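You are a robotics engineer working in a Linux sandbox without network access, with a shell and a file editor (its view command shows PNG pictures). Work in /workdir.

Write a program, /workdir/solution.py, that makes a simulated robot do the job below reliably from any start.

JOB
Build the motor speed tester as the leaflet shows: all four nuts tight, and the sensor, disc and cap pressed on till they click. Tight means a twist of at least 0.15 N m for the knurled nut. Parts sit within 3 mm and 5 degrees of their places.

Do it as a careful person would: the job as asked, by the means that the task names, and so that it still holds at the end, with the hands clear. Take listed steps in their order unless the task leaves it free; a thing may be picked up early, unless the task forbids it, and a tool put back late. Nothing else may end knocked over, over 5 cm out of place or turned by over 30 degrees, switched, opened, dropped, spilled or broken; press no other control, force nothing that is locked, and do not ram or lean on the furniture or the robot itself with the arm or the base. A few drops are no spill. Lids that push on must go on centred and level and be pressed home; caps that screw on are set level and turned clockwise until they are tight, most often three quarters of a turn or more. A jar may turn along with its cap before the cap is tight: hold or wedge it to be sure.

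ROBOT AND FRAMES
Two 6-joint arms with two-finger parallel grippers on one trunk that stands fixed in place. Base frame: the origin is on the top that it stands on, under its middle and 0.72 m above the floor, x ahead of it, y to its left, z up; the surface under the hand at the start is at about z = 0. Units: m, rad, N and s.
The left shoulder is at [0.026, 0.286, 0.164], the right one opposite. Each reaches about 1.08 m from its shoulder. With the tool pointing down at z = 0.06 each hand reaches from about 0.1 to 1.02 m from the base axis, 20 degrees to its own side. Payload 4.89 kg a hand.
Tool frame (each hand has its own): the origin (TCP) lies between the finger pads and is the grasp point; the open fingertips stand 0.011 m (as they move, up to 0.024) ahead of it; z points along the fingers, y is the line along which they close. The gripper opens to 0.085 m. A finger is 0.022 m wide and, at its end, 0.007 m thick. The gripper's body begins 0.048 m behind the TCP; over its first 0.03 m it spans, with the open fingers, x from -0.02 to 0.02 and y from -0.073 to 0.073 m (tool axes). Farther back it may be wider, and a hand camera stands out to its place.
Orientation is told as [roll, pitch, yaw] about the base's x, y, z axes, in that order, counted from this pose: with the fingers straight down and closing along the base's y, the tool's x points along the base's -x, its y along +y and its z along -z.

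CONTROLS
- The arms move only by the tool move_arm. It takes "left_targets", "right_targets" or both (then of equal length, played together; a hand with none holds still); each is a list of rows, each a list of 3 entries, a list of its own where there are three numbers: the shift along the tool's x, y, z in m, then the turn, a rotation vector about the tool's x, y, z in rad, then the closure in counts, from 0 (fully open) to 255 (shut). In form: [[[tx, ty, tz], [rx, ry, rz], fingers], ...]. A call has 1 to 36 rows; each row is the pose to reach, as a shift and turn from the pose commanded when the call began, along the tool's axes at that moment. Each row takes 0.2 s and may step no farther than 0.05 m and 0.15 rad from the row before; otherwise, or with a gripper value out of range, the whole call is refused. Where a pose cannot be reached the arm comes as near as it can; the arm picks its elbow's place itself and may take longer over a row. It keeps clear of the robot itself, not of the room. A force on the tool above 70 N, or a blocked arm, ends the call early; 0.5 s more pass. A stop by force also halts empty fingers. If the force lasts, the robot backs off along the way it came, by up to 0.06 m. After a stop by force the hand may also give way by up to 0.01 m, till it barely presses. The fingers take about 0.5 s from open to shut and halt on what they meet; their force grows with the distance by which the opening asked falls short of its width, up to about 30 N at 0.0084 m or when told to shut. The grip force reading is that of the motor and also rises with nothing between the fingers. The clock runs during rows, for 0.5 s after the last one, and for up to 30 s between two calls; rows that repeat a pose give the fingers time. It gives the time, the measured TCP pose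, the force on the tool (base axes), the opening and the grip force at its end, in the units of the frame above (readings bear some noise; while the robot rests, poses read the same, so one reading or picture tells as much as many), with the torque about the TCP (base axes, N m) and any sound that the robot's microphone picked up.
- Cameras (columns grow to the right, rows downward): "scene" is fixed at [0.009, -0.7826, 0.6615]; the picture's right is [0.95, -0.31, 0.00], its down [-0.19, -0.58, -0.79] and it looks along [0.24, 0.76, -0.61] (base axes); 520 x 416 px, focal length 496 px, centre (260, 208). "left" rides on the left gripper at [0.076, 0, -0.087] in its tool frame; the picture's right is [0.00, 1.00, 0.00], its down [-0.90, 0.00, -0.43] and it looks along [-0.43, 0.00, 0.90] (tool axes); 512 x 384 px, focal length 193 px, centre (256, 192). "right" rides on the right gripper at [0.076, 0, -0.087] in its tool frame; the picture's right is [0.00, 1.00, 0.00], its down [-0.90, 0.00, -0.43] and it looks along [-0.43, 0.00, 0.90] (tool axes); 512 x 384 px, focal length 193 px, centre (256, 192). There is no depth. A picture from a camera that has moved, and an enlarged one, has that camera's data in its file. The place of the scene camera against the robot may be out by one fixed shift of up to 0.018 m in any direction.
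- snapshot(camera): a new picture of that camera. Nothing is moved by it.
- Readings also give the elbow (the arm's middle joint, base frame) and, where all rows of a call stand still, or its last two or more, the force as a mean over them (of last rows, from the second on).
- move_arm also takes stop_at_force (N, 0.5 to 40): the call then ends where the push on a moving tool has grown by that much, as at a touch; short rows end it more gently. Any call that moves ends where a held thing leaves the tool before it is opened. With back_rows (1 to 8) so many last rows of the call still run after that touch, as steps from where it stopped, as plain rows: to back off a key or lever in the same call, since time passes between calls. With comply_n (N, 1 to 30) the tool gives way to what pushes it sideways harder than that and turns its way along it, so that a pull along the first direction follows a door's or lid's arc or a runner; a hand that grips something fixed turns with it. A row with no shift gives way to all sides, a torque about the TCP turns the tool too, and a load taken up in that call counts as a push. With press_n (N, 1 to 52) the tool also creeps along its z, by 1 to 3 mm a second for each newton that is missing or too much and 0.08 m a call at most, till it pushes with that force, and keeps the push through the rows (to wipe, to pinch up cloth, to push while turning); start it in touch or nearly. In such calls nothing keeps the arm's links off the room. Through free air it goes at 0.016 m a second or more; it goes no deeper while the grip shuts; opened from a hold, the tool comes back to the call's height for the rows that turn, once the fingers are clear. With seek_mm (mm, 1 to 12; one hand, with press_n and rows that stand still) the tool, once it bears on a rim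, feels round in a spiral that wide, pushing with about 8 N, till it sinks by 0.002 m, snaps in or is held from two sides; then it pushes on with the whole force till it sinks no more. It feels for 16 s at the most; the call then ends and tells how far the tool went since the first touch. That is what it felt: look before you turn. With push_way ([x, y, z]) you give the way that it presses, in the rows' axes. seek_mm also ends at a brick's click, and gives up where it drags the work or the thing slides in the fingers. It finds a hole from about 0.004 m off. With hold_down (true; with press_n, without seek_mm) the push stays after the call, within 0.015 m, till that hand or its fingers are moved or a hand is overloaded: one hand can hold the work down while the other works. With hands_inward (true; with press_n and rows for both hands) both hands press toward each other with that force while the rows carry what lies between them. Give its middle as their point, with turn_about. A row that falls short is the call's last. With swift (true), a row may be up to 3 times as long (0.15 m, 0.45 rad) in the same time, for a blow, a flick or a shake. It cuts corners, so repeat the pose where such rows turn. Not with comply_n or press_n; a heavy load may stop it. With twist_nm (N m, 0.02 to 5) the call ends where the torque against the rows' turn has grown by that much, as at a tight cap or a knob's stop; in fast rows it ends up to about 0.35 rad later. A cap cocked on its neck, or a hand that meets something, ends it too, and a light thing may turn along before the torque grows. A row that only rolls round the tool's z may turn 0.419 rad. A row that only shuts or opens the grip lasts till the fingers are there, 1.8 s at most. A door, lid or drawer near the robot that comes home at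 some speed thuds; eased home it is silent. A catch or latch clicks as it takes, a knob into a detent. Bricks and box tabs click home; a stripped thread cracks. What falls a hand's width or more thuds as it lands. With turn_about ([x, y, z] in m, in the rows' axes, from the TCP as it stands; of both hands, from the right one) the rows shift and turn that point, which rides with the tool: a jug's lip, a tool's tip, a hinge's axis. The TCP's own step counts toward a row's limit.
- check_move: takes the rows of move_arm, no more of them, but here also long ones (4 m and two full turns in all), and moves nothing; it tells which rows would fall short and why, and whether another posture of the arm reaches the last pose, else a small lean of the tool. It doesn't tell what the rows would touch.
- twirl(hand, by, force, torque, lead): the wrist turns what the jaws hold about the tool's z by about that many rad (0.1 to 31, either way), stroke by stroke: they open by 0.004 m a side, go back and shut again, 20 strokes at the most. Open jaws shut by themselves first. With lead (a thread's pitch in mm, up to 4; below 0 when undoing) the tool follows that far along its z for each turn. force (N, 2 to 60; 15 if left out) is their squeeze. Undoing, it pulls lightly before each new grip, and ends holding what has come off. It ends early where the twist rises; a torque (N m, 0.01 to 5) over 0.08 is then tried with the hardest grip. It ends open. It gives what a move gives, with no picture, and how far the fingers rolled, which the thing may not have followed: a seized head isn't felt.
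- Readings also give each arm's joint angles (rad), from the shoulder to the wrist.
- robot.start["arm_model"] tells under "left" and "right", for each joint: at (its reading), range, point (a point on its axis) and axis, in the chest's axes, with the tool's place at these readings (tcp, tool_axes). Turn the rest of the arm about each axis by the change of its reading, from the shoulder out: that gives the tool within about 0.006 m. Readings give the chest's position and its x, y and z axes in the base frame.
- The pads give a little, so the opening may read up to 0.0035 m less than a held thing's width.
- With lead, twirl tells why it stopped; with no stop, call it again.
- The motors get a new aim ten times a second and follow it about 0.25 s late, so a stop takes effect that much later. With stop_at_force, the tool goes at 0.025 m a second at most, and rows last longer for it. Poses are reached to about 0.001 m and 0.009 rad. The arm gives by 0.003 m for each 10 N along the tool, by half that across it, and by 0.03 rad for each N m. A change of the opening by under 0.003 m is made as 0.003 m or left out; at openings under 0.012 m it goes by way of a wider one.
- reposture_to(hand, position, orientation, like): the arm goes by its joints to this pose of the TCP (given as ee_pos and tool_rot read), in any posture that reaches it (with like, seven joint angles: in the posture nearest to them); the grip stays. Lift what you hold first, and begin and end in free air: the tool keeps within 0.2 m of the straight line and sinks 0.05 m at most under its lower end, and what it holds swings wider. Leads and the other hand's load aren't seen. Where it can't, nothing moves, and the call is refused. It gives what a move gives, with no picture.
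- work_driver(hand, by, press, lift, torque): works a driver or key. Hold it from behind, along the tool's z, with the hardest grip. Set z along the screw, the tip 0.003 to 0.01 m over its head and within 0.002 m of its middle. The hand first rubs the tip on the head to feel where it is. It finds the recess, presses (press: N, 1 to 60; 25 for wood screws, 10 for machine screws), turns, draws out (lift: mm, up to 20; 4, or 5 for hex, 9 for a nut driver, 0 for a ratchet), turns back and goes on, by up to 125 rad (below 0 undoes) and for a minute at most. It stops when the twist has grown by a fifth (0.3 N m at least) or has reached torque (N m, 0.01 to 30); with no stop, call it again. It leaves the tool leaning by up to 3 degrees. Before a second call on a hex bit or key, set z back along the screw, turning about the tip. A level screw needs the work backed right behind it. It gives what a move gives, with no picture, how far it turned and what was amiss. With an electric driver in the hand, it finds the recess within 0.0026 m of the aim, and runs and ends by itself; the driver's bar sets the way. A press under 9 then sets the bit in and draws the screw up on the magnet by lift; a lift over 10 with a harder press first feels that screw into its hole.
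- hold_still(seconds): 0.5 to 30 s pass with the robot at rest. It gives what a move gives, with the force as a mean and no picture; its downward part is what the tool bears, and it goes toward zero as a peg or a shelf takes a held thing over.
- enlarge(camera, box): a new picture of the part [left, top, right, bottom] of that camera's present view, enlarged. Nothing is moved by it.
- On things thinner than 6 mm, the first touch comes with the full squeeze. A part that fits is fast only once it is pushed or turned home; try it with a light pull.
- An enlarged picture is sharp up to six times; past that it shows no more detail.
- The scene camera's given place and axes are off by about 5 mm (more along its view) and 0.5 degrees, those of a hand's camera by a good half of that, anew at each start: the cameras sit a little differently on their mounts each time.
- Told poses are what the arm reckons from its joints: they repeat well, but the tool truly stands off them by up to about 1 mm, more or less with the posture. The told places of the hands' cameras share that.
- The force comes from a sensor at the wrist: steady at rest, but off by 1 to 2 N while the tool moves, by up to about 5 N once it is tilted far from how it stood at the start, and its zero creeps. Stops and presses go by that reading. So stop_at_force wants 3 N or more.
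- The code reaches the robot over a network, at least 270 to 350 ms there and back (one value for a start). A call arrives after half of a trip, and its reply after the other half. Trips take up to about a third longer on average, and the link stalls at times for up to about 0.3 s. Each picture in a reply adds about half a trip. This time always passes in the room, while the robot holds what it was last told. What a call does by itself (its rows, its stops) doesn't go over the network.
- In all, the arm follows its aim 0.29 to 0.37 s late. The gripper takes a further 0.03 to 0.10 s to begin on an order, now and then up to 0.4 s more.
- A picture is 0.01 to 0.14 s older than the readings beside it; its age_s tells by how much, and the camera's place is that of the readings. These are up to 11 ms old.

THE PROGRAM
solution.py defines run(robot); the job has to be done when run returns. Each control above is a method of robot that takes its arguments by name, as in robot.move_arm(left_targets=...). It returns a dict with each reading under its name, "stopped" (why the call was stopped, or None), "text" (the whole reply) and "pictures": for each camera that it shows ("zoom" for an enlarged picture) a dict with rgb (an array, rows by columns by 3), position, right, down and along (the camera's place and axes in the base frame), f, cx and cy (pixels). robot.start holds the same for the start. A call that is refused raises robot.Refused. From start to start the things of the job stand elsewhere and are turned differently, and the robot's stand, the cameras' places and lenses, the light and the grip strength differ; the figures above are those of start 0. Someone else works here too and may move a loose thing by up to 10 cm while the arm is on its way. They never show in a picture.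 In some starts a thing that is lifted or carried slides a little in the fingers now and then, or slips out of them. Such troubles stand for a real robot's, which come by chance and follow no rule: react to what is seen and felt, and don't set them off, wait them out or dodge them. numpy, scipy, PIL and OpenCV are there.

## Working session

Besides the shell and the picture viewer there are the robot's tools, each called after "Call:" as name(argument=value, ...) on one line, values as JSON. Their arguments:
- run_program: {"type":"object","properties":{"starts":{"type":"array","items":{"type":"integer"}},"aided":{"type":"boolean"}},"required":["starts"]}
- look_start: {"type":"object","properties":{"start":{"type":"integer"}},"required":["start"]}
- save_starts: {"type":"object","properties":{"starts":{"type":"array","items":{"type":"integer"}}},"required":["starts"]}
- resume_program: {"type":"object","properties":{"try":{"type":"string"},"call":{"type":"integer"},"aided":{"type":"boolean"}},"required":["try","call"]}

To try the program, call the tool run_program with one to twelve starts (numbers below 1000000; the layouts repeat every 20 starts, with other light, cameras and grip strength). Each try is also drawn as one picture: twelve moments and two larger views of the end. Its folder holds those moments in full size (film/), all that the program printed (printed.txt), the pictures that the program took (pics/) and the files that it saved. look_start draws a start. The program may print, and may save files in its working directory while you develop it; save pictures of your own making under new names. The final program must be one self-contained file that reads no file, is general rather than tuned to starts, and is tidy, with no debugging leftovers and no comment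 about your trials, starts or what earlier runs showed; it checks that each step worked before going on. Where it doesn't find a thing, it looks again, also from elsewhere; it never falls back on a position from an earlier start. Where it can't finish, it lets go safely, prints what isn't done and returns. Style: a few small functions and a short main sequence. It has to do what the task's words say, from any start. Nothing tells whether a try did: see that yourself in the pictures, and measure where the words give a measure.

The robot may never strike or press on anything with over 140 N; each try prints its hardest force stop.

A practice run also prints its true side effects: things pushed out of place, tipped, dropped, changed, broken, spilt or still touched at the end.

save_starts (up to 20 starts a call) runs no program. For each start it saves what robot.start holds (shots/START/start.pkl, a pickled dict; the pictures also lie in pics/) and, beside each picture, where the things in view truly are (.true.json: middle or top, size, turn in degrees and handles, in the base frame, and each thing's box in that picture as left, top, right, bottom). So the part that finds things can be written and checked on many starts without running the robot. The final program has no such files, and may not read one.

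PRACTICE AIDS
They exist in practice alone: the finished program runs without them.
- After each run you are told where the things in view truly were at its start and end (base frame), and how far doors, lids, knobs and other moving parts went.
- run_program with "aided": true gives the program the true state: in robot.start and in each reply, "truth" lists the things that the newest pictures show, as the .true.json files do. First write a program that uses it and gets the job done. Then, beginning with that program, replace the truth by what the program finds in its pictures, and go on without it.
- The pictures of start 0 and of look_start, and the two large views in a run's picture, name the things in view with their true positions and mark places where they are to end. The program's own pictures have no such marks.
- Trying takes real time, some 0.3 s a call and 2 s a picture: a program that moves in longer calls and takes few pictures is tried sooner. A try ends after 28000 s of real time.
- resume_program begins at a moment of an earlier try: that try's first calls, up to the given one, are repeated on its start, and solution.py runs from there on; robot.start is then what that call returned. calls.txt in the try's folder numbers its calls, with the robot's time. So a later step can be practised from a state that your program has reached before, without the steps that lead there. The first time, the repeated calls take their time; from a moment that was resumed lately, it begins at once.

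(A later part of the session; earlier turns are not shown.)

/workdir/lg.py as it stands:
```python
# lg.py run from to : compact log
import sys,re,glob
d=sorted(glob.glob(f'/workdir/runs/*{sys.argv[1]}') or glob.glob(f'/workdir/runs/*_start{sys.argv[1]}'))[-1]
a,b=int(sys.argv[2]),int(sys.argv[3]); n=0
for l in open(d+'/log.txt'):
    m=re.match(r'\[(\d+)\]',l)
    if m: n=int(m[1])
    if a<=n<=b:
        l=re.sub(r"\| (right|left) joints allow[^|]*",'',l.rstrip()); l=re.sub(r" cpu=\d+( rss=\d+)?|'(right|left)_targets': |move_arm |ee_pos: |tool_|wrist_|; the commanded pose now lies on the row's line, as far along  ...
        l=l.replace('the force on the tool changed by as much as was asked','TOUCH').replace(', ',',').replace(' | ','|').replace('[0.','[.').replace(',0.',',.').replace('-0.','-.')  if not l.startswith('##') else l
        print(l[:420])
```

```bash
cd /workdir && cat runs/028_start170/printed.txt | head -20; grep -n -E "CONFIRM|While|LEFT|SOUGHT|TWIRLED|PRESSED" runs/028_start170/log.txt | cut -c1-200; cat dev.py; cat t30.py | head -30
```

```text
While at the post: the part slipped out of the fingers.
While at the nut: the part slipped out of the fingers.
While at the nut: the part slipped out of the fingers.
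The tester is built.
207:## LEFT post [0.7, 0.0, 0.0, 4.0, -4.0, 3.7]
218:## CONFIRM post [0.3, 0.3, 1.4] -0.8
359:## LEFT post [0.2, 0.3, -1.3, -2.0, 1.0, -4.2]
370:## CONFIRM post [0.3, -0.9, 0.1] 0.7
422:## LEFT post [0.5, 0.5, -1.0, 2.0, -2.0, -2.0]
433:## CONFIRM post [-0.8, 0.1, 2.2] -0.5
479:## LEFT post [0.4, 0.6, -1.0, 2.0, -1.0, 5.8]
490:## CONFIRM post [-0.1, 0.3, 1.3] -0.1
537:## LEFT top plate [0.1, 0.2, 1.3, 4.0, -0.9, -0.4]
546:## CONFIRM top plate [-0.6, 1.0, 1.7] -0.0
704:## LEFT nut [-0.4, -0.0, 5.3, -2.0, 3.6, 2.9]
707:## TWIRLED 0.9750000036093526 None
712:## TWIRLED -2.119415748446901 None
717:## TWIRLED -4.311780230401963 the twist at the wrist rose to the torque asked for
728:## CONFIRM nut [-0.6, 0.5, 0.0] 0.0
760:## LEFT nut [0.2, 0.7, 6.0, 2.0, 4.0, 1.1]
763:## TWIRLED 2.42374486648933 None
768:## TWIRLED -0.4750758005646616 None
773:## TWIRLED -0.4765004350929525 the twist at the wrist rose to the torque asked for
784:## CONFIRM nut [0.9, 0.3, 0.0] 0.0
816:## LEFT nut [-0.1, 0.6, 5.5, 1.7, -1.0, 1.3]
819:## TWIRLED 1.7405036946056414 None
824:## TWIRLED 0.23916170903348632 the twist at the wrist rose to the torque asked for
835:## CONFIRM nut [0.1, 1.0, 0.0] 0.0
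877:## LEFT nut [-0.7, 0.3, 5.8, 1.4, -2.4, 2.4]
880:## TWIRLED 2.1757408063630828 None
885:## TWIRLED 0.8785036175627536 the twist at the wrist rose to the torque asked for
900:## CONFIRM nut [-0.1, 1.0, 0.0] 0.0
933:## LEFT motor [0.4, -0.3, 1.9, 0.0, -5.0, -1.2]
944:## CONFIRM motor [0.2, 0.4, 0.7] 0.2
978:## LEFT sensor [-0.0, -0.2, 2.4, 0.0, 0.0, -2.6]
981:## PRESSED sensor 0.8011820746587767 ['snap']
992:## CONFIRM sensor [0.7, 0.1, 0.6] 0.2
1027:## LEFT disc [-0.2, 0.4, 1.8, 4.0, 0.6, -3.3]
1030:## PRESSED disc -2.128296632885246 ['snap']
1041:## CONFIRM disc [0.3, 0.0, 0.3] -0.0
1102:## LEFT cap [0.3, 0.3, -0.1, 2.4, -2.7, -0.9]
1105:## PRESSED cap -3.295518987713936 ['snap']
1116:## CONFIRM cap [-0.2, 0.9, 0.6] 0.0


# ---------------------------------------------------------------- development only
import resource as _res, pickle as _pk, time as _time, traceback as _tb, sys as _sys
_R=[None]
def _fmt(x):
    if isinstance(x,Thing):
        P=x.pose; return f"<{x.shape.name} {(P[:3,3]*1000).round(1).tolist()} yaw{np.degrees(yaw_of(P)):.1f} tilt{np.degrees(tilt_of(P)):.1f} s{x.score:.2f}>"
    if isinstance(x,np.ndarray): return str(x.round(4).tolist())
    return str(x)
class _Logged:
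    def __init__(s, robot):
        s._r=robot; s.start=robot.start; s.Refused=robot.Refused; s._n=0; s._f=open('log.txt','w'); s.truth=robot.start.get('truth'); s.last=None
    def note(s,*a):
        print('##',*map(_fmt,a),file=s._f,flush=True)
    def __getattr__(s,name):
        fn=getattr(s._r,name)
        def call(**kw):
            s._n+=1
            short={k:(f'{len(v)} rows last {np.round(v[-1][0],4).tolist()} {np.round(v[-1][1],3).tolist()} {v[-1][2]}' if k.endswith('targets') else v) for k,v in kw.items()}
            st=[f.name for f in _tb.extract_stack()[:-1] if f.name not in('w','run','call','follow','<module>','<listcomp>') and 'solution' in f.filename]
            print(f'[{s._n}] {name} {short} <{"/".join(st[-3:])}> cpu={_time.process_time():.0f} rss={_res.getrusage(0).ru_maxrss//1024}',file=s._f)
            try: r=fn(**kw)
            except Exception as e:
                print('   EXC',e,file=s._f,flush=True); raise
            side=next((k[:-8] for k in kw if k.endswith('_targets')),kw.get('hand'))
            skip=('joint angles','elbow','chest')+(('left_' if side=='right' else 'right_',) if side else ())
            if name not in('snapshot','enlarge'): print('    '+' | '.join(l for l in r['text'].split('\n') if l and not any(k in l for k in skip)).replace(f'{side}_',''),file=s._f,flush=True)
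            for k,p in r.get('pictures',{}).items():
                q={a:b for a,b in p.items()}; q['rgb']=cv2.imencode('.jpg',p['rgb'][...,::-1],[1,97])[1]; q['n']=s._n; q['kind']=k; q['truth']=r.get('truth'); q['hand']=s.last
                with open('pics.pkl','ab') as f: _pk.dump(q,f)
            if 'left_ee_pos' in r: s.last={k:v for k,v in r.items() if k.startswith(('left_','right_'))}
            if r.get('truth'): s.truth=r['truth']
            return r
        return call
_vinit=View.__init__
def _vi(s,picture,mount,cover=()):
    _vinit(s,picture,mount,cover); s.n=_R[0]._n if _R[0] else 0
View.__init__=_vi
_measure=measure
def measure(thing,views,spread=None,others=()):
    r=_measure(thing,views,spread,others)
    if _QUIET is not None: _QUIET.append(r)
    elif thing.shape is not LEAFLET:
        d=step_to(thing.pose@thing.pivot,r.pose@thing.pivot)
        _R[0].note('M',_sys._getframe(2 if _sys._getframe(1).f_code.co_name=='spot' else 1).f_code.co_name,[v.n for v in views],r,'d',(d[:3]*1000).round(1),np.degrees(d[3:]).round(1))
        with open('fits.pkl','ab') as f: _pk.dump(dict(who=_sys._getframe(1).f_code.co_name,n=[v.n for v in views],name=_KN.get(thing.shape,thing.shape.name),before=thing.pose,pose=r.pose,pivot=thing.pivot,score=r.score,mount=views[0].mount.copy(),spread=spread,others=[(o.shape.name,o.pose) for o in others]),f)
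    return r
_cal=calibrate
def calibrate(thing,views):
    _cal(thing,views); _R[0].note('CAL',thing,(views[0].mount*1000).round(1))
_km=key_merits
def key_merits(thing,views):
    r=_km(thing,views); _R[0].note('KEY',thing.shape.name,np.sort(r[1])[::-1][:3].round(2)); return r
def _finit(s,*a):
    Exception.__init__(s,*a); _R[0].note('FAILED',*a)
Failed.__init__=_finit
class _P(_pk.Pickler):
    def persistent_id(s,o):
        if isinstance(o,Shape) and o.name!='hand': return ('shape',next(k for k,v in globals().items() if v is o))
        if isinstance(o,_Logged): return ('robot',)
        if isinstance(o,(Bench,Arm,Thing,View)) and False: return None
        if isinstance(o,type) and o.__module__==__name__: return ('cls',o.__name__)
        if isinstance(o,Survey):
            e,seen=o.edges(0.0); return ('survey',o.grid[0,0],o.grid.shape,np.packbits(seen&(np.linalg.norm(cv2.blur(e,(2,2)),axis=2)<.4)))
class _U(_pk.Unpickler):
    def persistent_load(s,p):
        if p[0]=='shape': return globals()[p[1]]
        if p[0]=='cls': return globals()[p[1]]
        if p[0]=='survey':
            o=Survey([],0); n,m,_=p[2]; o.grid=p[1]+CELL*np.dstack(np.meshgrid(np.arange(m),np.arange(n))); o.layers[0.0]=np.zeros((n,m,2),np.float32),np.unpackbits(p[3])[:n*m].reshape(n,m)>0; return o
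        return _R[0] if p[0]=='robot' else None
def _state(bench):
    import copy
    b=copy.copy(bench); b.view=None; b.marks=np.float16(b.marks).round(1); b.arm=copy.copy(b.arm); b.idle=copy.copy(b.idle); b.arm.reply=b.idle.reply=None
    b.lens=copy.copy(b.lens); b.lens.colour=b.lens.tone=b.lens.field=None; b.lens.clear=np.uint8(b.lens.clear)
    import io,zlib
    h=io.BytesIO(); _P(h).dump(b); open(f'state_{_R[0]._n}.z','wb').write(zlib.compress(h.getvalue()))
_fit=fit
def fit(bench,step,again):
    _R[0].note('STEP',len(bench.tester),step.shape.name,'after call',_R[0]._n,'t',bench.arm.reply['time']); _state(bench)
    if _STOP and len(bench.tester)>=_STOP: raise _Stop
    return _fit(bench,step,again)
class _Stop(Exception): pass
_STOP=None
_ts=Bench.take_stock
def _ts2(s):
    _ts(s); _R[0].note('STOCK',*[f'{t.shape.name[:5]}({t.pose[0,3]*1000:.0f},{t.pose[1,3]*1000:.0f}){t.score:.2f}' for t in s.loose if t.shape is not POST])
Bench.take_stock=_ts2
_RESUME=None
_Bench=Bench
_binit=Bench.__init__
def _bi(s,robot):
    if _RESUME is None: return _binit(s,robot)
    import io,zlib,base64
    b=_U(io.BytesIO(zlib.decompress(base64.b64decode(_RESUME[1])))).load(); robot._n=_RESUME[0]
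    b.arm.reply=b.idle.reply=robot.start; robot.last={k:v for k,v in robot.start.items() if k.startswith(('left_','right_'))}
    s.__dict__.update(b.__dict__); s.__dict__.setdefault('rounds',1); s.__dict__.setdefault('tried',[]); STEPS[:]=STEPS[len(s.tester)-1:]
    s.survey.candidates=lambda *a:[]
Bench.__init__=_bi
_run=run
def run(robot):
    _R[0]=_Logged(robot)
    with suppress(_Stop): _run(_R[0])
_KN={v:k for k,v in list(globals().items()) if isinstance(v,Fallen)}
def _fmt(x,_f=_fmt): return _f(x).replace(x.shape.name,_KN[x.shape]) if isinstance(x,Thing) and x.shape in _KN else _f(x)
_rec=Bench.recognise
def _rec2(s,shape,place):
    global _QUIET
    _QUIET=[]
    try: r=_rec(s,shape,place)
    finally: q,_QUIET=_QUIET,None
    _R[0].note('RECOG',_R[0]._n,shape.name,(place[:2,3]*1000).round(),r,[(_KN.get(t.shape,'UP'),round(float(t.score),2)) for t in sorted(q,key=lambda t:-t.score)[:3]]); return r
Bench.recognise=_rec2
_QUIET=None
_pd=put_down
def put_down(bench,keep_free=()):
    r=_pd(bench,keep_free); _R[0].note('PUT',r); return r
# offline: plan drags from the truth
from lib import *
from tab2 import truth
class R(FakeRobot):
    def note(s,*a): pass
def mkbench(l):
    b=Bench(R(l)); T=truth(l)
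    for t in T:
        P=pose(*t['centre'][:2],t['foot_top_z'][0],np.radians(t['yaw']))
        if t['name']=='steel base': b.tester=[Thing(BASE,P)]
        elif t['name'] in NAMES: b.loose.append(Thing(NAMES[t['name']],P))
        elif 'leaflet' in t['name']:
            P=pose(t['centre'][0]-.0965,t['centre'][1]); b.scenery+=[Thing(LEAFLET,P),Thing(WALL,P)]
    ps=[t.pose for t in b.loose if t.shape is POST]
    b.loose.insert(0,Thing(BOARD,pose(*np.mean([p[:2,3] for p in ps],0),0,yaw_of(ps[0]))))
    b.view=b.lens; return b
if __name__=='__main__':
  for l in 1,6,10,5:
    b=mkbench(l); base=b.deck(); t0=time.time()
    if l==10: b.loose=[t for t in b.loose if t.shape is not MOTOR]
    base.pose = max((base.pose, base.pose @ pose(yaw=PI)),key=lambda P: apart(P @ pose(0.08), pose(*b.arm.shoulder)))
    holds=ranked_grips(b,base); drag,w=plan_drag(b,base,holds[0]); g=drag_path(base.pose,*drag,1)[0]
    print(l,len(holds),round(stud_reach(b,base.pose),3),np.round(drag,3),[(p.shape.name,p.pose[:2,3]) for p in w],g[:2,3],np.degrees(yaw_of(g)).round(),round(time.time()-t0))
```

```bash
cd /workdir && ls runs/028_start170 runs/028_start170/film | head -60; python3 lg.py 028_start170 55 140 | grep -v "## M" | cut -c1-260
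```

```text
runs/028_start170:
calls.txt
film
film.png
fits.pkl
log.txt
pics
pics.pkl
printed.txt
solution.py
state_112.z
state_139.z
state_191.z
state_223.z
state_257.z
state_277.z
state_303.z
state_337.z
state_370.z
state_395.z
state_418.z
state_449.z
state_469.z
state_491.z
state_513.z
state_92.z

runs/028_start170/film:
00_0s.png
01_48s.png
02_99s.png
03_153s.png
04_233s.png
05_325s.png
06_505s.png
07_702s.png
08_930s.png
09_1137s.png
10_1428s.png
11_1624s.png
[55] {15 rows last [-.009,-.0875,-.0068] [.354,-.0,-.466] 255} <get_ready/make_room/draw_out>
    time: 131.3|[.3254,.416,.0696]|rot: [.003,.655,1.48]|force: [-6.9,-3.9,-2.1]|torque: [-.21,.21,-.18]|opening: 0.0061|grip_force: 32.0 
[56] {2 rows last [-.0,.0,-.0] [.0,.0,.0] 213} <draw_out/let_go/set_fingers>
    time: 133.2|[.3254,.416,.0696]|rot: [.003,.655,1.48]|force: [.4,-1.3,-3.3]|mean force: [.27,-1.44,-3.22]|torque: [-.13,.09,-.07]|opening: 0.0141|grip_force: 0.1 
[57] {3 rows last [.0,-.0,-.06] [-.0,-.0,.0] 213,stop_at_force: 20} <draw_out/let_go/straight>
    time: 136.8|[.3313,.4542,.1172]|rot: [.002,.655,1.48]|force: [1.6,-1.5,-3.5]|torque: [-.09,.22,-.2]|opening: 0.0141|grip_force: 0.1 
[58] {18 rows last [.2582,.0361,-.0085] [-.601,-.383,1.364] 213} <look_round/go/travel>
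    time: 141.6|[.2772,.2573,.2806]|rot: [.005,.178,.002]|force: [.3,.5,-1.2]|torque: [-.08,.08,.02]|opening: 0.0141|grip_force: 0.0 
[59] snapshot {camera: left} <take_stock/look_round/look>
[60] {6 rows last [-.1965,-.0001,-.0359] [.0,-.0,.001] 213} <look_round/go/travel>
    time: 145.2|[.4768,.2571,.2809]|rot: [.005,.18,.003]|force: [.6,.3,-.9]|torque: [-.06,.1,.02]|opening: 0.0141|grip_force: 0.0 
[61] snapshot {camera: left} <take_stock/look_round/look>
[62] {8 rows last [.0,.29,.0001] [.0,-.0,.0] 213} <look_round/go/travel>
    time: 149.3|[.4768,.5483,.2813]|rot: [.0,.178,.002]|force: [.4,-.6,-1.1]|torque: [.06,.07,-.02]|opening: 0.0141|grip_force: 0.0 
[63] snapshot {camera: left} <take_stock/look_round/look>
[64] {6 rows last [.1967,-.0001,.0359] [-.0,.0,.0] 213} <look_round/go/travel>
    time: 153.1|[.2772,.547,.28]|rot: [.0,.178,.002]|force: [1.1,.6,-.6]|torque: [-.08,.18,.02]|opening: 0.0141|grip_force: 0.1 
[65] snapshot {camera: left} <take_stock/look_round/look>
[66] {11 rows last [-.1966,.29,-.036] [-.0,.0,-.0] 213} <look_round/go/travel>
    time: 157.9|[.4763,.8368,.2805]|rot: [.0,.18,.002]|force: [-.2,-.4,-1.2]|torque: [.03,.0,-.01]|opening: 0.0141|grip_force: 0.2 
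[67] snapshot {camera: left} <take_stock/look_round/look>
[68] {7 rows last [.1967,.0001,.0357] [-.0,-.0,.0] 213} <look_round/go/travel>
    time: 162.1|[.2759,.8373,.2811]|rot: [.0,.178,.003]|force: [.6,.3,-.9]|torque: [-.04,.11,.01]|opening: 0.0141|grip_force: 0.0 
[69] snapshot {camera: left} <take_stock/look_round/look>
[70] {9 rows last [-.1224,-.3149,.0102] [.071,-.171,-.783] 213} <inspect/go/travel>
    time: 168.5|[.3955,.522,.2489]|rot: [.002,.0,.786]|force: [-.2,.9,-.6]|torque: [-.14,-.03,.0]|opening: 0.0141|grip_force: 0.0 
[71] enlarge {camera: left,box: [173,18,326,198]} <inspect/spot/look>
## STOCK peg b(370,674)0.68 top p(472,446)0.88 nut(494,674)0.91 nut(220,710)0.90 nut(172,516)0.88 nut(226,818)0.87 motor(330,300)0.71 senso(332,206)0.62 disc(438,258)0.74 cap(112,224)0.90
[72] {11 rows last [.1213,.2243,.0893] [.105,.181,-1.043] 213} <inspect/go/travel>
    time: 178.1|[.151,.5951,.1593]|rot: [-.002,.202,1.832]|force: [.3,.5,-.4]|torque: [-.07,.05,-.01]|opening: 0.0141|grip_force: 0.1 
[73] enlarge {camera: left,box: [213,88,299,156]} <inspect/spot/look>
[74] {4 rows last [-.0013,.0001,-.0004] [-.0,-.0,-.0] 213} <picture/go/travel>
    time: 180.6|[.1506,.5967,.1594]|rot: [-.002,.202,1.832]|force: [.8,-.1,-1.7]|torque: [-.03,.12,-.02]|opening: 0.0141|grip_force: 0.1 
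[75] enlarge {camera: left,box: [165,16,350,212]} <recognise/picture/look>
[76] {4 rows last [.0013,.0422,.0002] [-.0,-.0,-.0] 213} <picture/go/travel>
    time: 183.6|[.1102,.5844,.1594]|rot: [.0,.202,1.832]|force: [.2,.2,-.3]|torque: [-.03,.03,.0]|opening: 0.0141|grip_force: 0.1 
[77] enlarge {camera: left,box: [181,90,266,154]} <recognise/picture/look>
[78] {8 rows last [.0304,-.1157,.0061] [-.104,-.0,.513] 213} <picture/go/travel>
    time: 186.9|[.2298,.5839,.1597]|rot: [.0,.197,1.311]|force: [.6,.2,-.7]|torque: [-.04,.1,.0]|opening: 0.0141|grip_force: 0.2 
[79] enlarge {camera: left,box: [245,90,330,154]} <recognise/picture/look>
## RECOG 79 nut [172.0, 516.0] <nut [170.0, 516.0, 0.0] yaw0.0 tilt0.0 s1.00> [(UP, 1.0), (NUT_OVER, 0.94), (NUT_OVER, 0.89)]
[80] {24 rows last [.0276,.0121,.0282] [-.329,-.226,-2.616] 147} <grasp/go/travel>
    time: 196.4|[.2097,.556,.1376]|rot: [.004,-.448,-2.356]|force: [1.7,-.7,-2.2]|torque: [-.02,.32,-.11]|opening: 0.0361|grip_force: 0.1 
[81] {3 rows last [-.0,.0,.075] [.0,-.0,-.0] 147} <pick/grasp/straight>
    time: 198.0|[.1863,.5329,.07]|rot: [.004,-.448,-2.356]|force: [2.3,-.4,-3.6]|torque: [-.11,.47,-.12]|opening: 0.0361|grip_force: 0.1 
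[82] enlarge {camera: left,box: [213,161,298,225]} <grasp/spot/look>
[83] {2 rows last [.0003,.0009,.0098] [.0,-.0,-.0] 147} <pick/grasp/straight>
    time: 200.0|[.1846,.5297,.0611]|rot: [.004,-.448,-2.356]|force: [2.0,-.2,-3.3]|torque: [-.12,.41,-.09]|opening: 0.0361|grip_force: 0.1 
[84] {2 rows last [-.0001,.0,.035] [.0,-.0,.0] 147,stop_at_force: 6} <pick/grasp/straight>
    time: 202.6|[.1739,.5184,.0291]|rot: [.004,-.448,-2.356]|force: [1.4,-.8,-2.2]|torque: [-.01,.3,-.1]|opening: 0.0361|grip_force: 0.1 
[85] {2 rows last [-.0,.0,.0] [-.0,-.0,.0] 255} <pick/grasp/set_fingers>
    time: 204.2|[.1739,.5185,.0292]|rot: [.004,-.448,-2.356]|force: [1.7,.0,-2.5]|mean force: [1.67,-.39,-2.36]|torque: [-.09,.35,-.07]|opening: 0.0213|grip_force: 33.1 
[86] {2 rows last [-.0109,.0,-.0225] [.0,-.0,-.0] 255,stop_at_force: 15} <move_aside/pick/straight>
    time: 206.4|[.1741,.5186,.0542]|rot: [.004,-.448,-2.356]|force: [1.2,.0,-4.0]|torque: [-.18,.32,-.08]|opening: 0.0213|grip_force: 33.0 
[87] {3 rows last [-.0,-.0,-.06] [.0,-.0,.0] 255} <move_aside/pick/straight>
    time: 208.0|[.1925,.5367,.1087]|rot: [.005,-.448,-2.356]|force: [1.2,-1.0,-3.8]|torque: [-.04,.33,-.12]|opening: 0.0213|grip_force: 32.7 
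[88] {31 rows last [.0455,-.0033,-.0976] [-.539,-.345,-2.574] 255} <put_down/go/travel>
    time: 216.3|[.2486,.5987,.1765]|rot: [-.351,-.04,.368]|force: [-.2,-.8,-1.4]|torque: [.07,-.05,.02]|opening: 0.0213|grip_force: 32.8 
[89] {13 rows last [-.0199,.047,.0927] [-.032,-.158,1.168] 255} <put_down/go/travel>
    time: 219.9|[.267,.6182,.0744]|rot: [.002,-.45,-.787]|force: [.0,-.6,-.9]|torque: [.08,-.02,.01]|opening: 0.0213|grip_force: 32.5 
[90] {3 rows last [.0217,-.0,.0451] [.0,-.0,-.0] 255,stop_at_force: 4} <put_down/put_down/straight>
    time: 223.0|[.2673,.6186,.0289]|rot: [.002,-.45,-.787]|force: [-.8,-.2,-.2]|torque: [.07,-.14,.06]|opening: 0.0213|grip_force: 32.6|stopped in row 3: TOUCH
[91] {2 rows last [-.0,.0,-.0] [-.0,.0,-.0] 167} <put_down/let_go/set_fingers>
    time: 224.6|[.2673,.6185,.0288]|rot: [.002,-.452,-.787]|force: [-.9,-.3,-1.1]|mean force: [-.85,-.58,-.8]|torque: [.01,-.17,.04]|opening: 0.0296|grip_force: 0.0 
[92] {3 rows last [.0,-.0,-.06] [.0,-.0,.0] 167,stop_at_force: 20} <put_down/let_go/straight>
    time: 228.2|[.2483,.6364,.0826]|rot: [.002,-.452,-.787]|force: [-.7,-.1,-1.3]|torque: [-.03,-.16,.01]|opening: 0.0296|grip_force: 0.0 
## PUT <nut [270.3, 615.7, 0.0] yaw90.0 tilt0.0 s0.00>
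## STEP 1 post after call 92 t 228.2
[93] {19 rows last [-.1061,.1636,-.0484] [-.411,.319,-1.798] 167} <inspect/go/travel>
    time: 233.3|[.4168,.6993,.1729]|rot: [-.004,.002,1.047]|force: [-.8,.9,-.5]|torque: [-.15,-.13,.01]|opening: 0.0296|grip_force: 0.0 
[94] enlarge {camera: left,box: [207,73,304,171]} <inspect/spot/look>
[95] {5 rows last [.0591,.0001,-.0431] [-.0,-.0,-.35] 186} <grasp/go/travel>
    time: 236.5|[.3873,.6488,.2158]|rot: [.0,.0,1.393]|force: [-.4,.7,-.2]|torque: [-.12,-.06,.01]|opening: 0.0236|grip_force: 0.0 
[96] {3 rows last [.0001,.0,.0749] [.0,-.001,-.0] 186} <pick/grasp/straight>
    time: 238.1|[.3869,.648,.1409]|rot: [.002,.002,1.391]|force: [-.6,.7,.5]|torque: [-.1,-.09,.01]|opening: 0.0236|grip_force: 0.2 
[97] enlarge {camera: left,box: [212,175,297,239]} <grasp/spot/look>
[98] {2 rows last [.0002,.0003,.01] [.0,-.0,-.0] 186} <pick/grasp/straight>
    time: 240.1|[.3869,.6482,.1316]|rot: [.002,.0,1.391]|force: [-.3,1.6,.7]|torque: [-.23,-.07,.03]|opening: 0.0236|grip_force: 0.1 
[99] {2 rows last [-.0,.0,.0351] [.0,-.0,-.001] 186,stop_at_force: 6} <pick/grasp/straight>
    time: 242.7|[.3866,.6482,.0958]|rot: [.002,.0,1.4]|force: [.1,.0,.4]|torque: [-.03,.01,.02]|opening: 0.0236|grip_force: 0.0 
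[100] {2 rows last [.0,-.0,-.0] [-.0,.0,.0] 255} <pick/grasp/set_fingers>
    time: 244.3|[.3866,.6482,.096]|rot: [.002,.0,1.4]|force: [.0,-.2,.7]|mean force: [.04,.15,.75]|torque: [-.05,-.01,.02]|opening: 0.0152|grip_force: 32.9 
[101] {2 rows last [-.0,.0,-.025] [-.0,-.0,-.0] 255,stop_at_force: 15} <fetch/pick/straight>
    time: 246.4|[.3868,.6481,.1213]|rot: [.002,.001,1.4]|force: [.1,-.1,-1.2]|torque: [.0,.01,-.01]|opening: 0.0152|grip_force: 32.8 
[102] {3 rows last [.0,.0,-.06] [.0,-.0,.0] 255} <fetch/pick/straight>
    time: 248.0|[.387,.6481,.1812]|rot: [.002,.001,1.4]|force: [.0,.8,-1.3]|torque: [-.13,-.01,.0]|opening: 0.0152|grip_force: 32.7 
[103] {15 rows last [.2459,-.0319,-.057] [.001,-.001,1.515] 255} <line_up/go/travel>
    time: 252.3|[.375,.401,.238]|rot: [.002,-.003,-.119]|force: [-.3,.6,-1.3]|torque: [-.1,-.04,.01]|opening: 0.0152|grip_force: 32.7 
[104] enlarge {camera: left,box: [234,97,421,184]} <follow_tester/spot/look>
[105] enlarge {camera: left,box: [212,208,297,283]} <line_up/measure_held/look>
[106] {2 rows last [.0006,.0001,.0251] [-.0,.001,.011] 255} <fit/line_up/straight>
    time: 254.9|[.3755,.4005,.2134]|rot: [.004,-.004,-.126]|force: [.1,.6,-.4]|torque: [-.1,.0,.02]|opening: 0.0152|grip_force: 32.9 
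[107] {4 rows last [.0,-.0,.1154] [-.0,.0,-.0] 255,stop_at_force: 8} <fit/lower/straight>
    time: 260.7|[.3751,.4004,.102]|rot: [.004,-.004,-.126]|force: [.1,.7,.4]|torque: [-.11,.0,.03]|opening: 0.0152|grip_force: 32.5|stopped in row 4: TOUCH
## LEFT post [0.7, 0.0, 0.0, 4.0, -4.0, 3.7]
[108] {2 rows last [.0,-.0,-.0] [-.0,.0,.0] 185} <fit/let_go/set_fingers>
    time: 262.3|[.375,.4004,.1019]|rot: [.004,-.004,-.126]|force: [-.1,.5,-.2]|mean force: [-.01,.62,-.15]|torque: [-.08,-.02,.03]|opening: 0.0232|grip_force: 0.1 
[109] {3 rows last [-.0,.0,-.06] [-.0,.0,.0] 185,stop_at_force: 20} <fit/let_go/straight>
    time: 265.9|[.3749,.4004,.162]|rot: [.002,-.004,-.126]|force: [.2,.0,-.4]|torque: [-.01,.02,-.01]|opening: 0.0232|grip_force: 0.1 
[110] {5 rows last [-.0566,.023,-.0107] [.002,.004,-.388] 185} <inspect/go/travel>
    time: 267.9|[.4341,.416,.1727]|rot: [.003,.005,.26]|force: [.3,.5,-.4]|torque: [-.09,.02,.0]|opening: 0.0232|grip_force: 0.0 
[111] enlarge {camera: left,box: [204,70,306,173]} <inspect/spot/look>
[112] enlarge {camera: left,box: [224,27,499,213]} <follow_tester/spot/look>
## CONFIRM post [0.3, 0.3, 1.4] -0.8
## STEP 2 post after call 112 t 267.9
[113] {9 rows last [-.0175,.2986,.0] [.001,-.001,-.786] 185} <inspect/go/travel>
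    time: 272.1|[.3736,.7092,.173]|rot: [-.002,.0,1.047]|force: [.9,.8,.4]|torque: [-.13,.11,.01]|opening: 0.0232|grip_force: 0.1 
[114] enlarge {camera: left,box: [207,72,304,171]} <inspect/spot/look>
[115] {5 rows last [.0606,-.0007,-.0431] [-.0,-.0,-.349] 168} <grasp/go/travel>
    time: 275.1|[.3437,.656,.2157]|rot: [-.002,-.002,1.398]|force: [.7,.4,-.4]|torque: [-.06,.08,.01]|opening: 0.0293|grip_force: 0.2 
[116] {3 rows last [-.0,-.0001,.0749] [-.001,.0,.0] 168} <pick/grasp/straight>
    time: 276.7|[.3444,.6557,.1409]|rot: [.0,.0,1.398]|force: [-.4,.7,.1]|torque: [-.11,-.06,.02]|opening: 0.0293|grip_force: 0.1 
[117] enlarge {camera: left,box: [213,175,298,239]} <grasp/spot/look>
[118] {2 rows last [.0002,.0005,.0099] [-.0,-.0,-.004] 168} <pick/grasp/straight>
    time: 278.6|[.3435,.6558,.1308]|rot: [-.002,-.002,1.398]|force: [.3,.5,.7]|torque: [-.07,.01,.03]|opening: 0.0293|grip_force: 0.1 
[119] {2 rows last [-.0,.0,.0349] [-.0,.0,-.0] 168,stop_at_force: 6} <pick/grasp/straight>
    time: 281.2|[.3435,.6556,.0964]|rot: [-.002,-.002,1.398]|force: [.1,.5,-.2]|torque: [-.1,-.01,.01]|opening: 0.0293|grip_force: 0.0 
[120] {2 rows last [-.0,-.0,-.0] [-.0,-.0,.0] 255} <pick/grasp/set_fingers>
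    time: 282.8|[.3435,.6555,.0964]|rot: [-.002,.0,1.398]|force: [-.2,.3,.0]|mean force: [-.2,.38,.23]|torque: [-.09,-.04,.01]|opening: 0.0152|grip_force: 33.3 
[121] {2 rows last [-.0,-.0,-.025] [.0,-.0,.0] 255,stop_at_force: 15} <fetch/pick/straight>
    time: 285.0|[.3433,.6557,.1209]|rot: [-.002,-.002,1.398]|force: [.0,.9,-1.3]|torque: [-.12,.0,.0]|opening: 0.0152|grip_force: 32.3 
[122] {3 rows last [-.0,-.0,-.06] [-.0,.0,-.0] 255} <fetch/pick/straight>
    time: 286.6|[.3437,.656,.181]|rot: [.0,.0,1.398]|force: [.3,1.3,-.7]|torque: [-.2,.03,-.01]|opening: 0.0152|grip_force: 32.8 
[123] {15 rows last [.2491,-.0245,-.0572] [-.0,.0,1.517] 255} <line_up/go/travel>
    time: 290.9|[.3253,.4067,.2385]|rot: [-.004,.002,-.119]|force: [.1,1.3,-.6]|torque: [-.2,.01,.0]|opening: 0.0|grip_force: 24.8|heard: thud|stopped in row 15: the held thing left the tool; the commanded pose is now the measured one
## FAILED the part slipped out of the fingers
[124] {2 rows last [-.0,.0,-.0] [-.0,.0,.0] 231} <back_off/let_go/set_fingers>
    time: 292.5|[.3254,.4068,.2385]|rot: [-.004,.002,-.119]|force: [.0,.9,-.1]|mean force: [.33,1.29,-.31]|torque: [-.13,-.01,.0]|opening: 0.008|grip_force: 0.1 
[125] {3 rows last [-.0,.0,-.06] [-.0,.0,.0] 231,stop_at_force: 20} <back_off/let_go/straight>
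    time: 296.1|[.3251,.4067,.2984]|rot: [-.004,.002,-.119]|force: [.4,.9,.2]|torque: [-.13,.06,-.01]|opening: 0.008|grip_force: 0.1 
[126] {6 rows last [.0138,-.1754,.0183] [.007,.178,-.119] 231} <look_round/go/travel>
    time: 298.4|[.2904,.2341,.2811]|rot: [.005,.18,-.002]|force: [1.0,.5,-1.1]|torque: [-.07,.19,.02]|opening: 0.008|grip_force: 0.1 
[127] snapshot {camera: left} <take_stock/look_round/look>
[128] {6 rows last [-.197,.0003,-.0358] [.0,-.0,-.001] 231} <look_round/go/travel>
    time: 302.1|[.4913,.235,.2808]|rot: [.003,.182,-.002]|force: [.4,.6,-1.2]|torque: [-.1,.07,.02]|opening: 0.008|grip_force: 0.0 
[129] snapshot {camera: left} <take_stock/look_round/look>
[130] {8 rows last [-.0001,.2897,.0] [.0,-.0,.001] 231} <look_round/go/travel>
    time: 306.1|[.4905,.5244,.281]|rot: [.003,.182,-.002]|force: [.4,.4,-1.3]|torque: [-.07,.08,.03]|opening: 0.008|grip_force: 0.0 
[131] snapshot {camera: left} <take_stock/look_round/look>
[132] {6 rows last [.1966,-.0,.0359] [.0,-.0,.0] 231} <look_round/go/travel>
    time: 309.9|[.291,.524,.2806]|rot: [.003,.182,-.002]|force: [.7,.2,-.9]|torque: [-.03,.13,.02]|opening: 0.008|grip_force: 0.0 
[133] snapshot {camera: left} <take_stock/look_round/look>
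[134] {10 rows last [-.1967,.2901,-.0358] [.0,-.0,-.0] 231} <look_round/go/travel>
    time: 314.4|[.4908,.8141,.2802]|rot: [.003,.183,-.002]|force: [.6,-.2,-1.0]|torque: [.0,.11,.01]|opening: 0.008|grip_force: 0.0 
[135] snapshot {camera: left} <take_stock/look_round/look>
[136] {7 rows last [.1968,.0,.0356] [-.0,-.001,-.0] 231} <look_round/go/travel>
    time: 318.4|[.2905,.8139,.2807]|rot: [.003,.182,-.002]|force: [1.2,.1,-.4]|torque: [-.02,.18,.01]|opening: 0.008|grip_force: 0.0 
[137] snapshot {camera: left} <take_stock/look_round/look>
[138] {9 rows last [-.1116,-.293,.0121] [.071,-.171,-.783] 231} <inspect/go/travel>
    time: 324.6|[.3986,.521,.2488]|rot: [-.003,.002,.787]|force: [-.5,1.2,-.3]|torque: [-.18,-.06,.0]|opening: 0.008|grip_force: 0.1 
[139] enlarge {camera: left,box: [174,18,325,199]} <inspect/spot/look>
## STOCK peg b(370,674)0.73 top p(472,446)0.88 nut(220,710)0.91 nut(494,674)0.91 nut(226,818)0.89 nut(272,616)0.88 motor(330,300)0.67 senso(332,206)0.62 disc(438,258)0.76 cap(112,224)0.88
## STEP 2 post after call 139 t 324.6
[140] {4 rows last [.074,-.0455,.0759] [-.0,-.0,.262] 231} <inspect/go/travel>
    time: 332.0|[.3779,.4365,.1732]|rot: [-.002,-.002,.522]|force: [.1,.9,.5]|torque: [-.13,.02,.02]|opening: 0.008|grip_force: 0.1 
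```

```bash
cd /workdir && for s in 160 161 164 165 166 170 172 174 177 179; do echo $s $(grep -E "## LEFT (post|top plate)" runs/028_start$s/log.txt | sed -E 's/.*\[[^,]*,[^,]*, ([^,]*),.*/\1/' | tr '\n' ' ') '|' $(grep -E "## CONFIRM (post|top plate)" runs/028_start$s/log.txt | sed -E 's/.*\[[^,]*,[^,]*, ([^]]*)\].*/\1/' | tr '\n' ' ') '|' $(grep -B1 -E "## LEFT (post|top plate)" runs/028_start$s/log.txt | grep -oE "ee_pos: \[[^]]*\]" | sed -E 's/.*, ([0-9.]*)\]/\1/' | tr '\n' ' '); done; python3 lg.py 028_start170 225 282 | grep -v -E "snapshot|look_round" | cut -c1-220 | tail -60
```

```text
160 -0.1 -0.4 0.0 92.0 0.1 1.2 | -1.7 -3.0 -1.4 -2.1 0.6 | 0.1023 0.1016 0.1025 0.1942 0.1023 0.1257
161 -0.2 -0.1 -0.2 92.2 0.2 -0.1 | 0.2 1.3 -0.2 1.2 -0.0 | 0.1021 0.1026 0.1016 0.1946 0.1026 0.125
164 92.5 0.1 91.7 -0.2 0.0 -0.1 -0.4 | -0.1 0.0 -1.8 -2.1 -0.1 | 0.194 0.1016 0.1943 0.1024 0.1021 0.1023 0.1247
165 92.3 0.0 -0.1 0.3 92.1 0.3 -0.5 | 0.3 -1.9 0.8 0.6 -0.5 | 0.1945 0.1022 0.1021 0.1025 0.1941 0.1023 0.1243
166 91.9 0.1 91.9 0.0 92.2 0.1 0.1 -1.0 | 1.2 -0.8 0.8 0.3 -0.8 | 0.1937 0.1019 0.1945 0.1026 0.1942 0.1021 0.1023 0.1246
170 0.0 -1.3 -1.0 -1.0 1.3 | 1.4 0.1 2.2 1.3 1.7 | 0.102 0.101 0.1015 0.1014 0.1266
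172 92.4 0.2 92.2 0.4 -0.1 -0.4 -0.7 | 0.4 -1.6 1.0 0.0 -0.7 | 0.1946 0.1024 0.1941 0.1023 0.1024 0.102 0.1238
174 0.1 91.7 -0.2 91.8 0.2 -0.1 -0.4 | 1.1 -0.1 1.5 0.7 -0.4 | 0.1024 0.194 0.1021 0.1939 0.1023 0.1024 0.1244
177 91.9 0.0 92.0 0.2 0.0 92.0 0.3 -0.7 | 0.8 0.8 -1.4 -2.3 -0.3 | 0.1934 0.1015 0.1944 0.1026 0.1018 0.1944 0.1027 0.1243
179 -0.0 93.2 1.4 -0.2 0.3 -0.4 | 1.0 0.9 2.0 1.8 -0.3 | 0.1023 0.1952 0.1034 0.102 0.1027 0.1237
## M turned_posts [255] <post [325.4, 406.4, 14.0] yaw-96.0 tilt0.0 s0.96> d [-0.2, 0.2, 0.0] [0.0, 0.0, -0.0]
[256] enlarge {camera: left,box: [236,152,321,216]} <turned_posts/spot/look>
## M turned_posts [256] <post [393.7, 559.5, 14.0] yaw-7.2 tilt0.0 s1.00> d [-0.1, -0.2, 0.0] [0.0, 0.0, 0.1]
[257] enlarge {camera: left,box: [268,130,353,194]} <turned_posts/spot/look>
## M turned_posts [257] <post [344.7, 565.3, 14.0] yaw-6.7 tilt0.0 s0.98> d [-0.1, -0.4, 0.0] [0.0, 0.0, 0.2]
## STEP 5 top plate after call 257 t 537.3
[258] {5 rows last [-.05,-.1189,.0761] [-.0,.001,.261] 185} <inspect/go/travel>
    time: 542.4|[.5178,.4724,.1723]|rot: [-.003,.0,.522]|force: [.5,.8,.5]|torque: [-.14,.08,.02]|opening: 0.0232|grip_force: 0.1 
[259] enlarge {camera: left,box: [159,27,347,193]} <inspect/spot/look>
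## M inspect [259] <top plate [471.9, 445.5, 11.7] yaw89.7 tilt0.4 s1.00> d [-0.5, 0.1, -0.3] [-0.4, 0.0, 0.9]
## KEY top plate [0.92, -0.0]
[260] {11 rows last [.0539,.0002,.0209] [.008,-.004,-1.042] 39} <grasp/go/travel>
    time: 546.7|[.4708,.4458,.1519]|rot: [-.007,.002,1.565]|force: [.4,.8,.8]|torque: [-.12,.05,.02]|opening: 0.0726|grip_force: 0.1 
[261] {3 rows last [.0,-.0,.075] [.0,-.0,-.0] 39} <pick/grasp/straight>
    time: 548.3|[.4717,.4456,.0773]|rot: [-.005,.002,1.566]|force: [.1,.9,.1]|torque: [-.14,.01,.02]|opening: 0.0726|grip_force: 0.0 
[262] enlarge {camera: left,box: [185,54,327,290]} <grasp/spot/look>
## M grasp [262] <top plate [471.1, 445.6, 11.7] yaw-90.3 tilt0.4 s1.00> d [-0.1, -0.8, -0.0] [0.0, -0.0, -0.0]
[263] {2 rows last [-.0001,.0009,.0101] [-.0,-.0,.001] 39} <pick/grasp/straight>
    time: 550.5|[.4709,.4452,.067]|rot: [-.007,.002,1.566]|force: [.1,.9,.1]|torque: [-.17,.02,.02]|opening: 0.0726|grip_force: 0.1 
[264] {2 rows last [-.0001,.0,.035] [-.0,-.0,.0] 39,stop_at_force: 6} <pick/grasp/straight>
    time: 553.0|[.4709,.4452,.0324]|rot: [-.007,.002,1.566]|force: [-.3,1.0,.8]|torque: [-.16,-.02,.01]|opening: 0.0726|grip_force: 0.1 
[265] {2 rows last [-.0,-.0,.0] [.0,-.0,-.0] 255} <pick/grasp/set_fingers>
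    time: 554.6|[.471,.4452,.0326]|rot: [-.007,.0,1.566]|force: [-.1,.7,.1]|mean force: [-.12,1.07,.48]|torque: [-.11,-.04,.01]|opening: 0.0581|grip_force: 32.3 
[266] {2 rows last [.0,-.0002,-.025] [.0,.0,.0] 255,stop_at_force: 15} <fetch/pick/straight>
    time: 556.8|[.4706,.4449,.0571]|rot: [-.007,.0,1.566]|force: [-.2,.6,-3.2]|torque: [-.09,-.01,-.02]|opening: 0.0581|grip_force: 32.3 
[267] {3 rows last [-.0001,-.0,-.06] [.0,-.0,-.0] 255} <fetch/pick/straight>
    time: 558.4|[.4705,.4457,.1173]|rot: [-.006,.0,1.565]|force: [.4,1.0,-2.8]|torque: [-.16,.06,-.02]|opening: 0.0581|grip_force: 33.3 
[268] {4 rows last [-.0267,.0255,-.054] [-.007,-.001,.113] 255} <line_up/go/travel>
    time: 560.4|[.4446,.4728,.1706]|rot: [-.004,.0,1.451]|force: [.5,.6,-2.0]|torque: [-.09,.06,.0]|opening: 0.0581|grip_force: 32.6 
[269] enlarge {camera: left,box: [273,65,441,285]} <follow_tester/spot/look>
## M follow_tester [269] <base [359.6, 482.7, 0.0] yaw83.3 tilt0.0 s0.92> d [-0.3, 0.7, 0.0] [0.0, 0.0, 0.0]
[270] enlarge {camera: left,box: [147,30,364,345]} <line_up/measure_held/look>
## M measure_held [270] <top plate [444.3, 472.9, 149.3] yaw-96.8 tilt0.2 s0.96> d [-0.4, 0.4, -0.4] [0.0, 0.0, 0.0]
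[271] {4 rows last [.0,.0852,-.0004] [-.0,-.001,.0] 255} <fit/line_up/straight>
    time: 563.4|[.3602,.4825,.1706]|rot: [-.004,.0,1.451]|force: [1.0,1.0,-1.5]|torque: [-.16,.15,-.01]|opening: 0.0581|grip_force: 32.8 
[272] {2 rows last [.0,-.0,.0249] [-.001,-.0,-.0] 255} <fit/line_up/straight>
    time: 564.8|[.3605,.4827,.1465]|rot: [-.004,.0,1.451]|force: [1.1,.7,-1.9]|torque: [-.12,.16,.01]|opening: 0.0581|grip_force: 32.9 
[273] {2 rows last [.0,.0,.0252] [.0,-.0,.0] 255,stop_at_force: 8} <fit/lower/straight>
    time: 566.9|[.3601,.4825,.1266]|rot: [-.004,.0,1.452]|force: [-.7,.7,-1.4]|torque: [-.09,-.07,.05]|opening: 0.0581|grip_force: 32.6|stopped in row 2: TOUCH
## LEFT top plate [0.1, 0.2, 1.3, 4.0, -0.9, -0.4]
[274] {2 rows last [-.0,.0,-.0] [.0,.0,.0] 57} <fit/let_go/set_fingers>
    time: 568.5|[.3601,.4825,.1267]|rot: [-.004,.0,1.452]|force: [-.6,.7,.8]|mean force: [-.4,.43,.29]|torque: [-.1,-.09,.02]|opening: 0.0657|grip_force: 0.1 
[275] {3 rows last [.0,-.0,-.06] [.0,.0,.0] 57,stop_at_force: 20} <fit/let_go/straight>
    time: 572.1|[.3597,.4822,.186]|rot: [-.002,.0,1.452]|force: [.4,.5,-.2]|torque: [-.09,.06,-.02]|opening: 0.0657|grip_force: 0.0 
[276] {9 rows last [-.0441,-.0344,-.0475] [-.003,.002,.667] 57} <inspect/go/travel>
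    time: 575.0|[.399,.5226,.2339]|rot: [.002,.005,.786]|force: [-.9,.4,.2]|torque: [-.07,-.15,.01]|opening: 0.0657|grip_force: 0.0 
[277] enlarge {camera: left,box: [150,0,342,228]} <inspect/spot/look>
## M inspect [277] <top plate [360.7, 483.1, 105.7] yaw83.3 tilt0.0 s0.98> d [0.6, -1.0, 1.7] [0.0, 0.0, -0.0]
## CONFIRM top plate [-0.6, 1.0, 1.7] -0.0
## STEP 6 nut after call 277 t 575.0
[278] {8 rows last [-.0427,.2957,.0609] [.001,-.001,-.785] 57} <inspect/go/travel>
    time: 578.4|[.2199,.7616,.1727]|rot: [-.002,.0,1.566]|force: [.4,.6,-.7]|torque: [-.1,.06,.01]|opening: 0.0657|grip_force: 0.1 
[279] enlarge {camera: left,box: [213,88,298,155]} <inspect/spot/look>
## M inspect [279] <nut [219.3, 709.3, 0.0] yaw0.0 tilt0.0 s0.98> d [-0.7, -0.7, 0.0] [0.0, 0.0, 0.0]
[280] {4 rows last [.0522,.0007,.0249] [-.001,-.0,-.0] 147} <grasp/go/travel>
    time: 582.6|[.2195,.7092,.1482]|rot: [-.002,.0,1.574]|force: [.2,.8,.0]|torque: [-.14,.02,.0]|opening: 0.0357|grip_force: 0.0 
[281] {3 rows last [-.0,.0,.0751] [-.0,.0,.0] 147} <pick/grasp/straight>
    time: 584.2|[.2191,.7093,.0727]|rot: [-.002,.0,1.574]|force: [-.6,.0,.8]|torque: [-.01,-.09,.01]|opening: 0.0357|grip_force: 0.0 
[282] enlarge {camera: left,box: [212,165,297,229]} <grasp/spot/look>
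## M grasp [282] <nut [218.7, 709.4, 0.0] yaw0.0 tilt0.0 s1.00> d [-0.6, 0.1, 0.0] [0.0, 0.0, 0.0]
```

```bash
cd /workdir; grep -h -E "(LEFT|SOUGHT) top plate" runs/*/log.txt | cut -c1-70 | sort | uniq -c | awk '{$1="";print}' | head -50; grep -n -E "CONFIRM|FAILED|LEFT|SOUGHT|TWIRLED|PRESSED" runs/028_start160/log.txt | sed -n 10,50p | cut -c1-150; cat runs/028_start160/printed.txt
```

```text
 ## LEFT top plate [-0.0, -0.4, -0.4, 0.0, -0.9, 0.0]
 ## LEFT top plate [-0.0, 0.3, 0.9, 3.9, 0.2, 2.9]
 ## LEFT top plate [-0.0, 0.4, -0.2, 0.0, 0.1, -0.4]
 ## LEFT top plate [-0.1, -0.0, 0.1, -4.0, -1.9, -1.5]
 ## LEFT top plate [-0.1, -0.3, 1.0, 0.0, -0.6, -2.1]
 ## LEFT top plate [-0.1, -0.3, 1.2, 0.0, -3.5, -3.0]
 ## LEFT top plate [-0.1, 0.8, -0.7, 4.0, -1.2, 3.3]
 ## LEFT top plate [-0.2, -0.1, -0.4, 4.0, 0.6, -1.0]
 ## LEFT top plate [-0.2, -0.3, -0.5, 0.0, -1.3, 4.0]
 ## LEFT top plate [-0.2, -0.4, 1.8, 3.0, -2.0, 3.7]
 ## LEFT top plate [-0.2, 0.2, 0.7, 0.0, 0.6, -2.4]
 ## LEFT top plate [-0.2, 0.6, 0.0, 2.0, 1.7, 3.1]
 ## LEFT top plate [-0.3, -0.0, 2.2, -0.0, 1.8, -1.8]
 ## LEFT top plate [-0.3, -0.1, -0.1, 0.0, 1.3, 4.5]
 ## LEFT top plate [-0.3, -0.3, 2.2, -4.0, -0.0, -1.0]
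 ## LEFT top plate [-0.3, 0.4, -0.1, 0.0, 1.4, -0.1]
 ## LEFT top plate [-0.4, -0.1, -0.6, -4.9, 2.5, 3.1]
 ## LEFT top plate [-0.4, 0.1, -0.3, 2.0, -0.0, 0.4]
 ## LEFT top plate [-0.4, 0.6, -0.1, 5.0, -0.4, -5.1]
 ## LEFT top plate [-0.5, 0.1, -1.0, -2.0, 0.8, -3.2]
 ## LEFT top plate [-0.5, 0.3, -0.3, 2.0, 4.2, -4.0]
 ## LEFT top plate [-0.5, 0.4, -0.4, 7.0, 0.7, 1.1]
 ## LEFT top plate [-0.6, -0.3, -0.3, -7.0, 0.6, -1.7]
 ## LEFT top plate [-0.9, 0.2, 0.8, 1.9, 3.5, 2.3]
 ## LEFT top plate [0.0, -0.1, -0.7, 2.0, -1.7, 2.8]
 ## LEFT top plate [0.0, -0.3, -0.6, 3.0, -3.2, 0.2]
 ## LEFT top plate [0.0, -1.1, 24.3, -1.0, 2.0, 10.2]
 ## LEFT top plate [0.1, -0.1, -0.1, 0.0, 2.6, 0.4]
 ## LEFT top plate [0.1, -0.2, -0.8, -2.0, -0.3, -2.8]
 ## LEFT top plate [0.1, -0.3, -0.1, 3.0, 2.8, -2.2]
 ## LEFT top plate [0.1, -0.3, -0.2, 0.0, -1.3, -2.4]
 ## LEFT top plate [0.1, -0.4, 0.4, -2.9, 2.8, 3.5]
 ## LEFT top plate [0.1, 0.1, 0.3, -1.9, 2.0, 0.4]
 ## LEFT top plate [0.1, 0.2, 0.7, -3.0, 2.1, 4.0]
 ## LEFT top plate [0.1, 0.2, 1.3, 4.0, -0.9, -0.4]
 ## LEFT top plate [0.1, 0.4, -0.5, -3.0, 1.9, 0.2]
 ## LEFT top plate [0.2, -0.2, -0.5, -2.0, -4.7, -2.8]
 ## LEFT top plate [0.2, -0.2, -0.7, 2.0, 0.8, 2.2]
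 ## LEFT top plate [0.2, 0.1, -0.2, -2.0, 2.6, 2.8]
 ## LEFT top plate [0.3, -0.2, 0.3, 0.0, -4.4, 3.6]
 ## LEFT top plate [0.3, -0.6, -0.1, -0.0, -0.6, -1.1]
 ## LEFT top plate [0.3, 0.4, -0.3, 0.0, 1.9, -2.5]
 ## LEFT top plate [0.4, -0.1, -3.1, -4.0, 4.4, 1.2]
 ## LEFT top plate [0.4, -0.2, -0.4, 2.0, -3.9, -0.6]
255:## CONFIRM post [-0.8, 0.3, -2.1] 0.5
302:## LEFT top plate [-0.1, -0.3, 1.2, 0.0, -3.5, -3.0]
311:## CONFIRM top plate [0.4, -0.3, 0.6] -0.0
343:## LEFT nut [0.3, 0.5, 5.5, -2.4, -1.4, 1.6]
346:## TWIRLED 2.29217648926143 None
351:## TWIRLED -0.30670286928310975 None
356:## TWIRLED 0.2947504625487596 the twist at the wrist rose to the torque asked for
367:## CONFIRM nut [-0.2, 0.6, 0.0] 0.0
428:## LEFT nut [-0.2, -0.2, 5.6, 1.9, 0.5, -3.3]
431:## TWIRLED 2.835725456434235 None
436:## TWIRLED 1.2299283817928663 None
441:## TWIRLED 0.932154976349367 the twist at the wrist rose to the torque asked for
452:## CONFIRM nut [-0.5, 0.6, 0.0] 0.0
484:## LEFT nut [1.2, -0.1, 5.3, -0.5, 1.9, -2.9]
487:## TWIRLED 1.5196466395760444 None
492:## TWIRLED -0.8696181549178034 None
497:## TWIRLED -0.7642939562558793 the twist at the wrist rose to the torque asked for
508:## CONFIRM nut [0.9, -0.3, 0.0] 0.0
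550:## LEFT nut [0.0, 0.4, 7.1, -0.3, -1.0, -0.9]
553:## TWIRLED 4.658170993069436 the grip shut on nothing
558:## TWIRLED 4.66722437220067 the jaws are shut, and hold nothing
563:## TWIRLED 4.66752781522041 the jaws are shut, and hold nothing
568:## TWIRLED 4.66722437220067 the jaws are shut, and hold nothing
573:## TWIRLED 4.669440785049203 the jaws are shut, and hold nothing
578:## TWIRLED 4.859115533625433 the jaws are shut, and hold nothing
581:## FAILED the nut does not come tight
654:## LEFT nut [0.4, 0.5, 5.5, 1.9, -4.6, 0.7]
657:## TWIRLED 2.6878880063139485 None
662:## TWIRLED 0.08033813322033678 None
667:## TWIRLED 0.08453163007801634 the twist at the wrist rose to the torque asked for
678:## CONFIRM nut [0.8, 0.7, 0.0] 0.0
711:## LEFT motor [-0.1, -0.5, -0.1, 0.0, 0.0, -2.9]
722:## CONFIRM motor [0.1, -0.3, -0.3] -0.0
755:## LEFT sensor [-0.5, -0.6, 1.2, -0.0, 4.0, -1.4]
758:## PRESSED sensor 0.19892793465822733 ['snap']
769:## CONFIRM sensor [-0.1, 0.1, -0.2] 0.2
804:## LEFT disc [-0.2, -0.0, 0.7, 1.9, 1.0, -2.4]
807:## PRESSED disc -2.57186039709692 ['snap']
818:## CONFIRM disc [-0.1, 0.0, -0.2] -0.2
850:## LEFT cap [0.4, 0.2, -0.9, -1.6, -3.2, 2.0]
853:## PRESSED cap -3.5492204824698614 ['snap']
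While at the nut: the nut does not come tight.
The tester is built.
```

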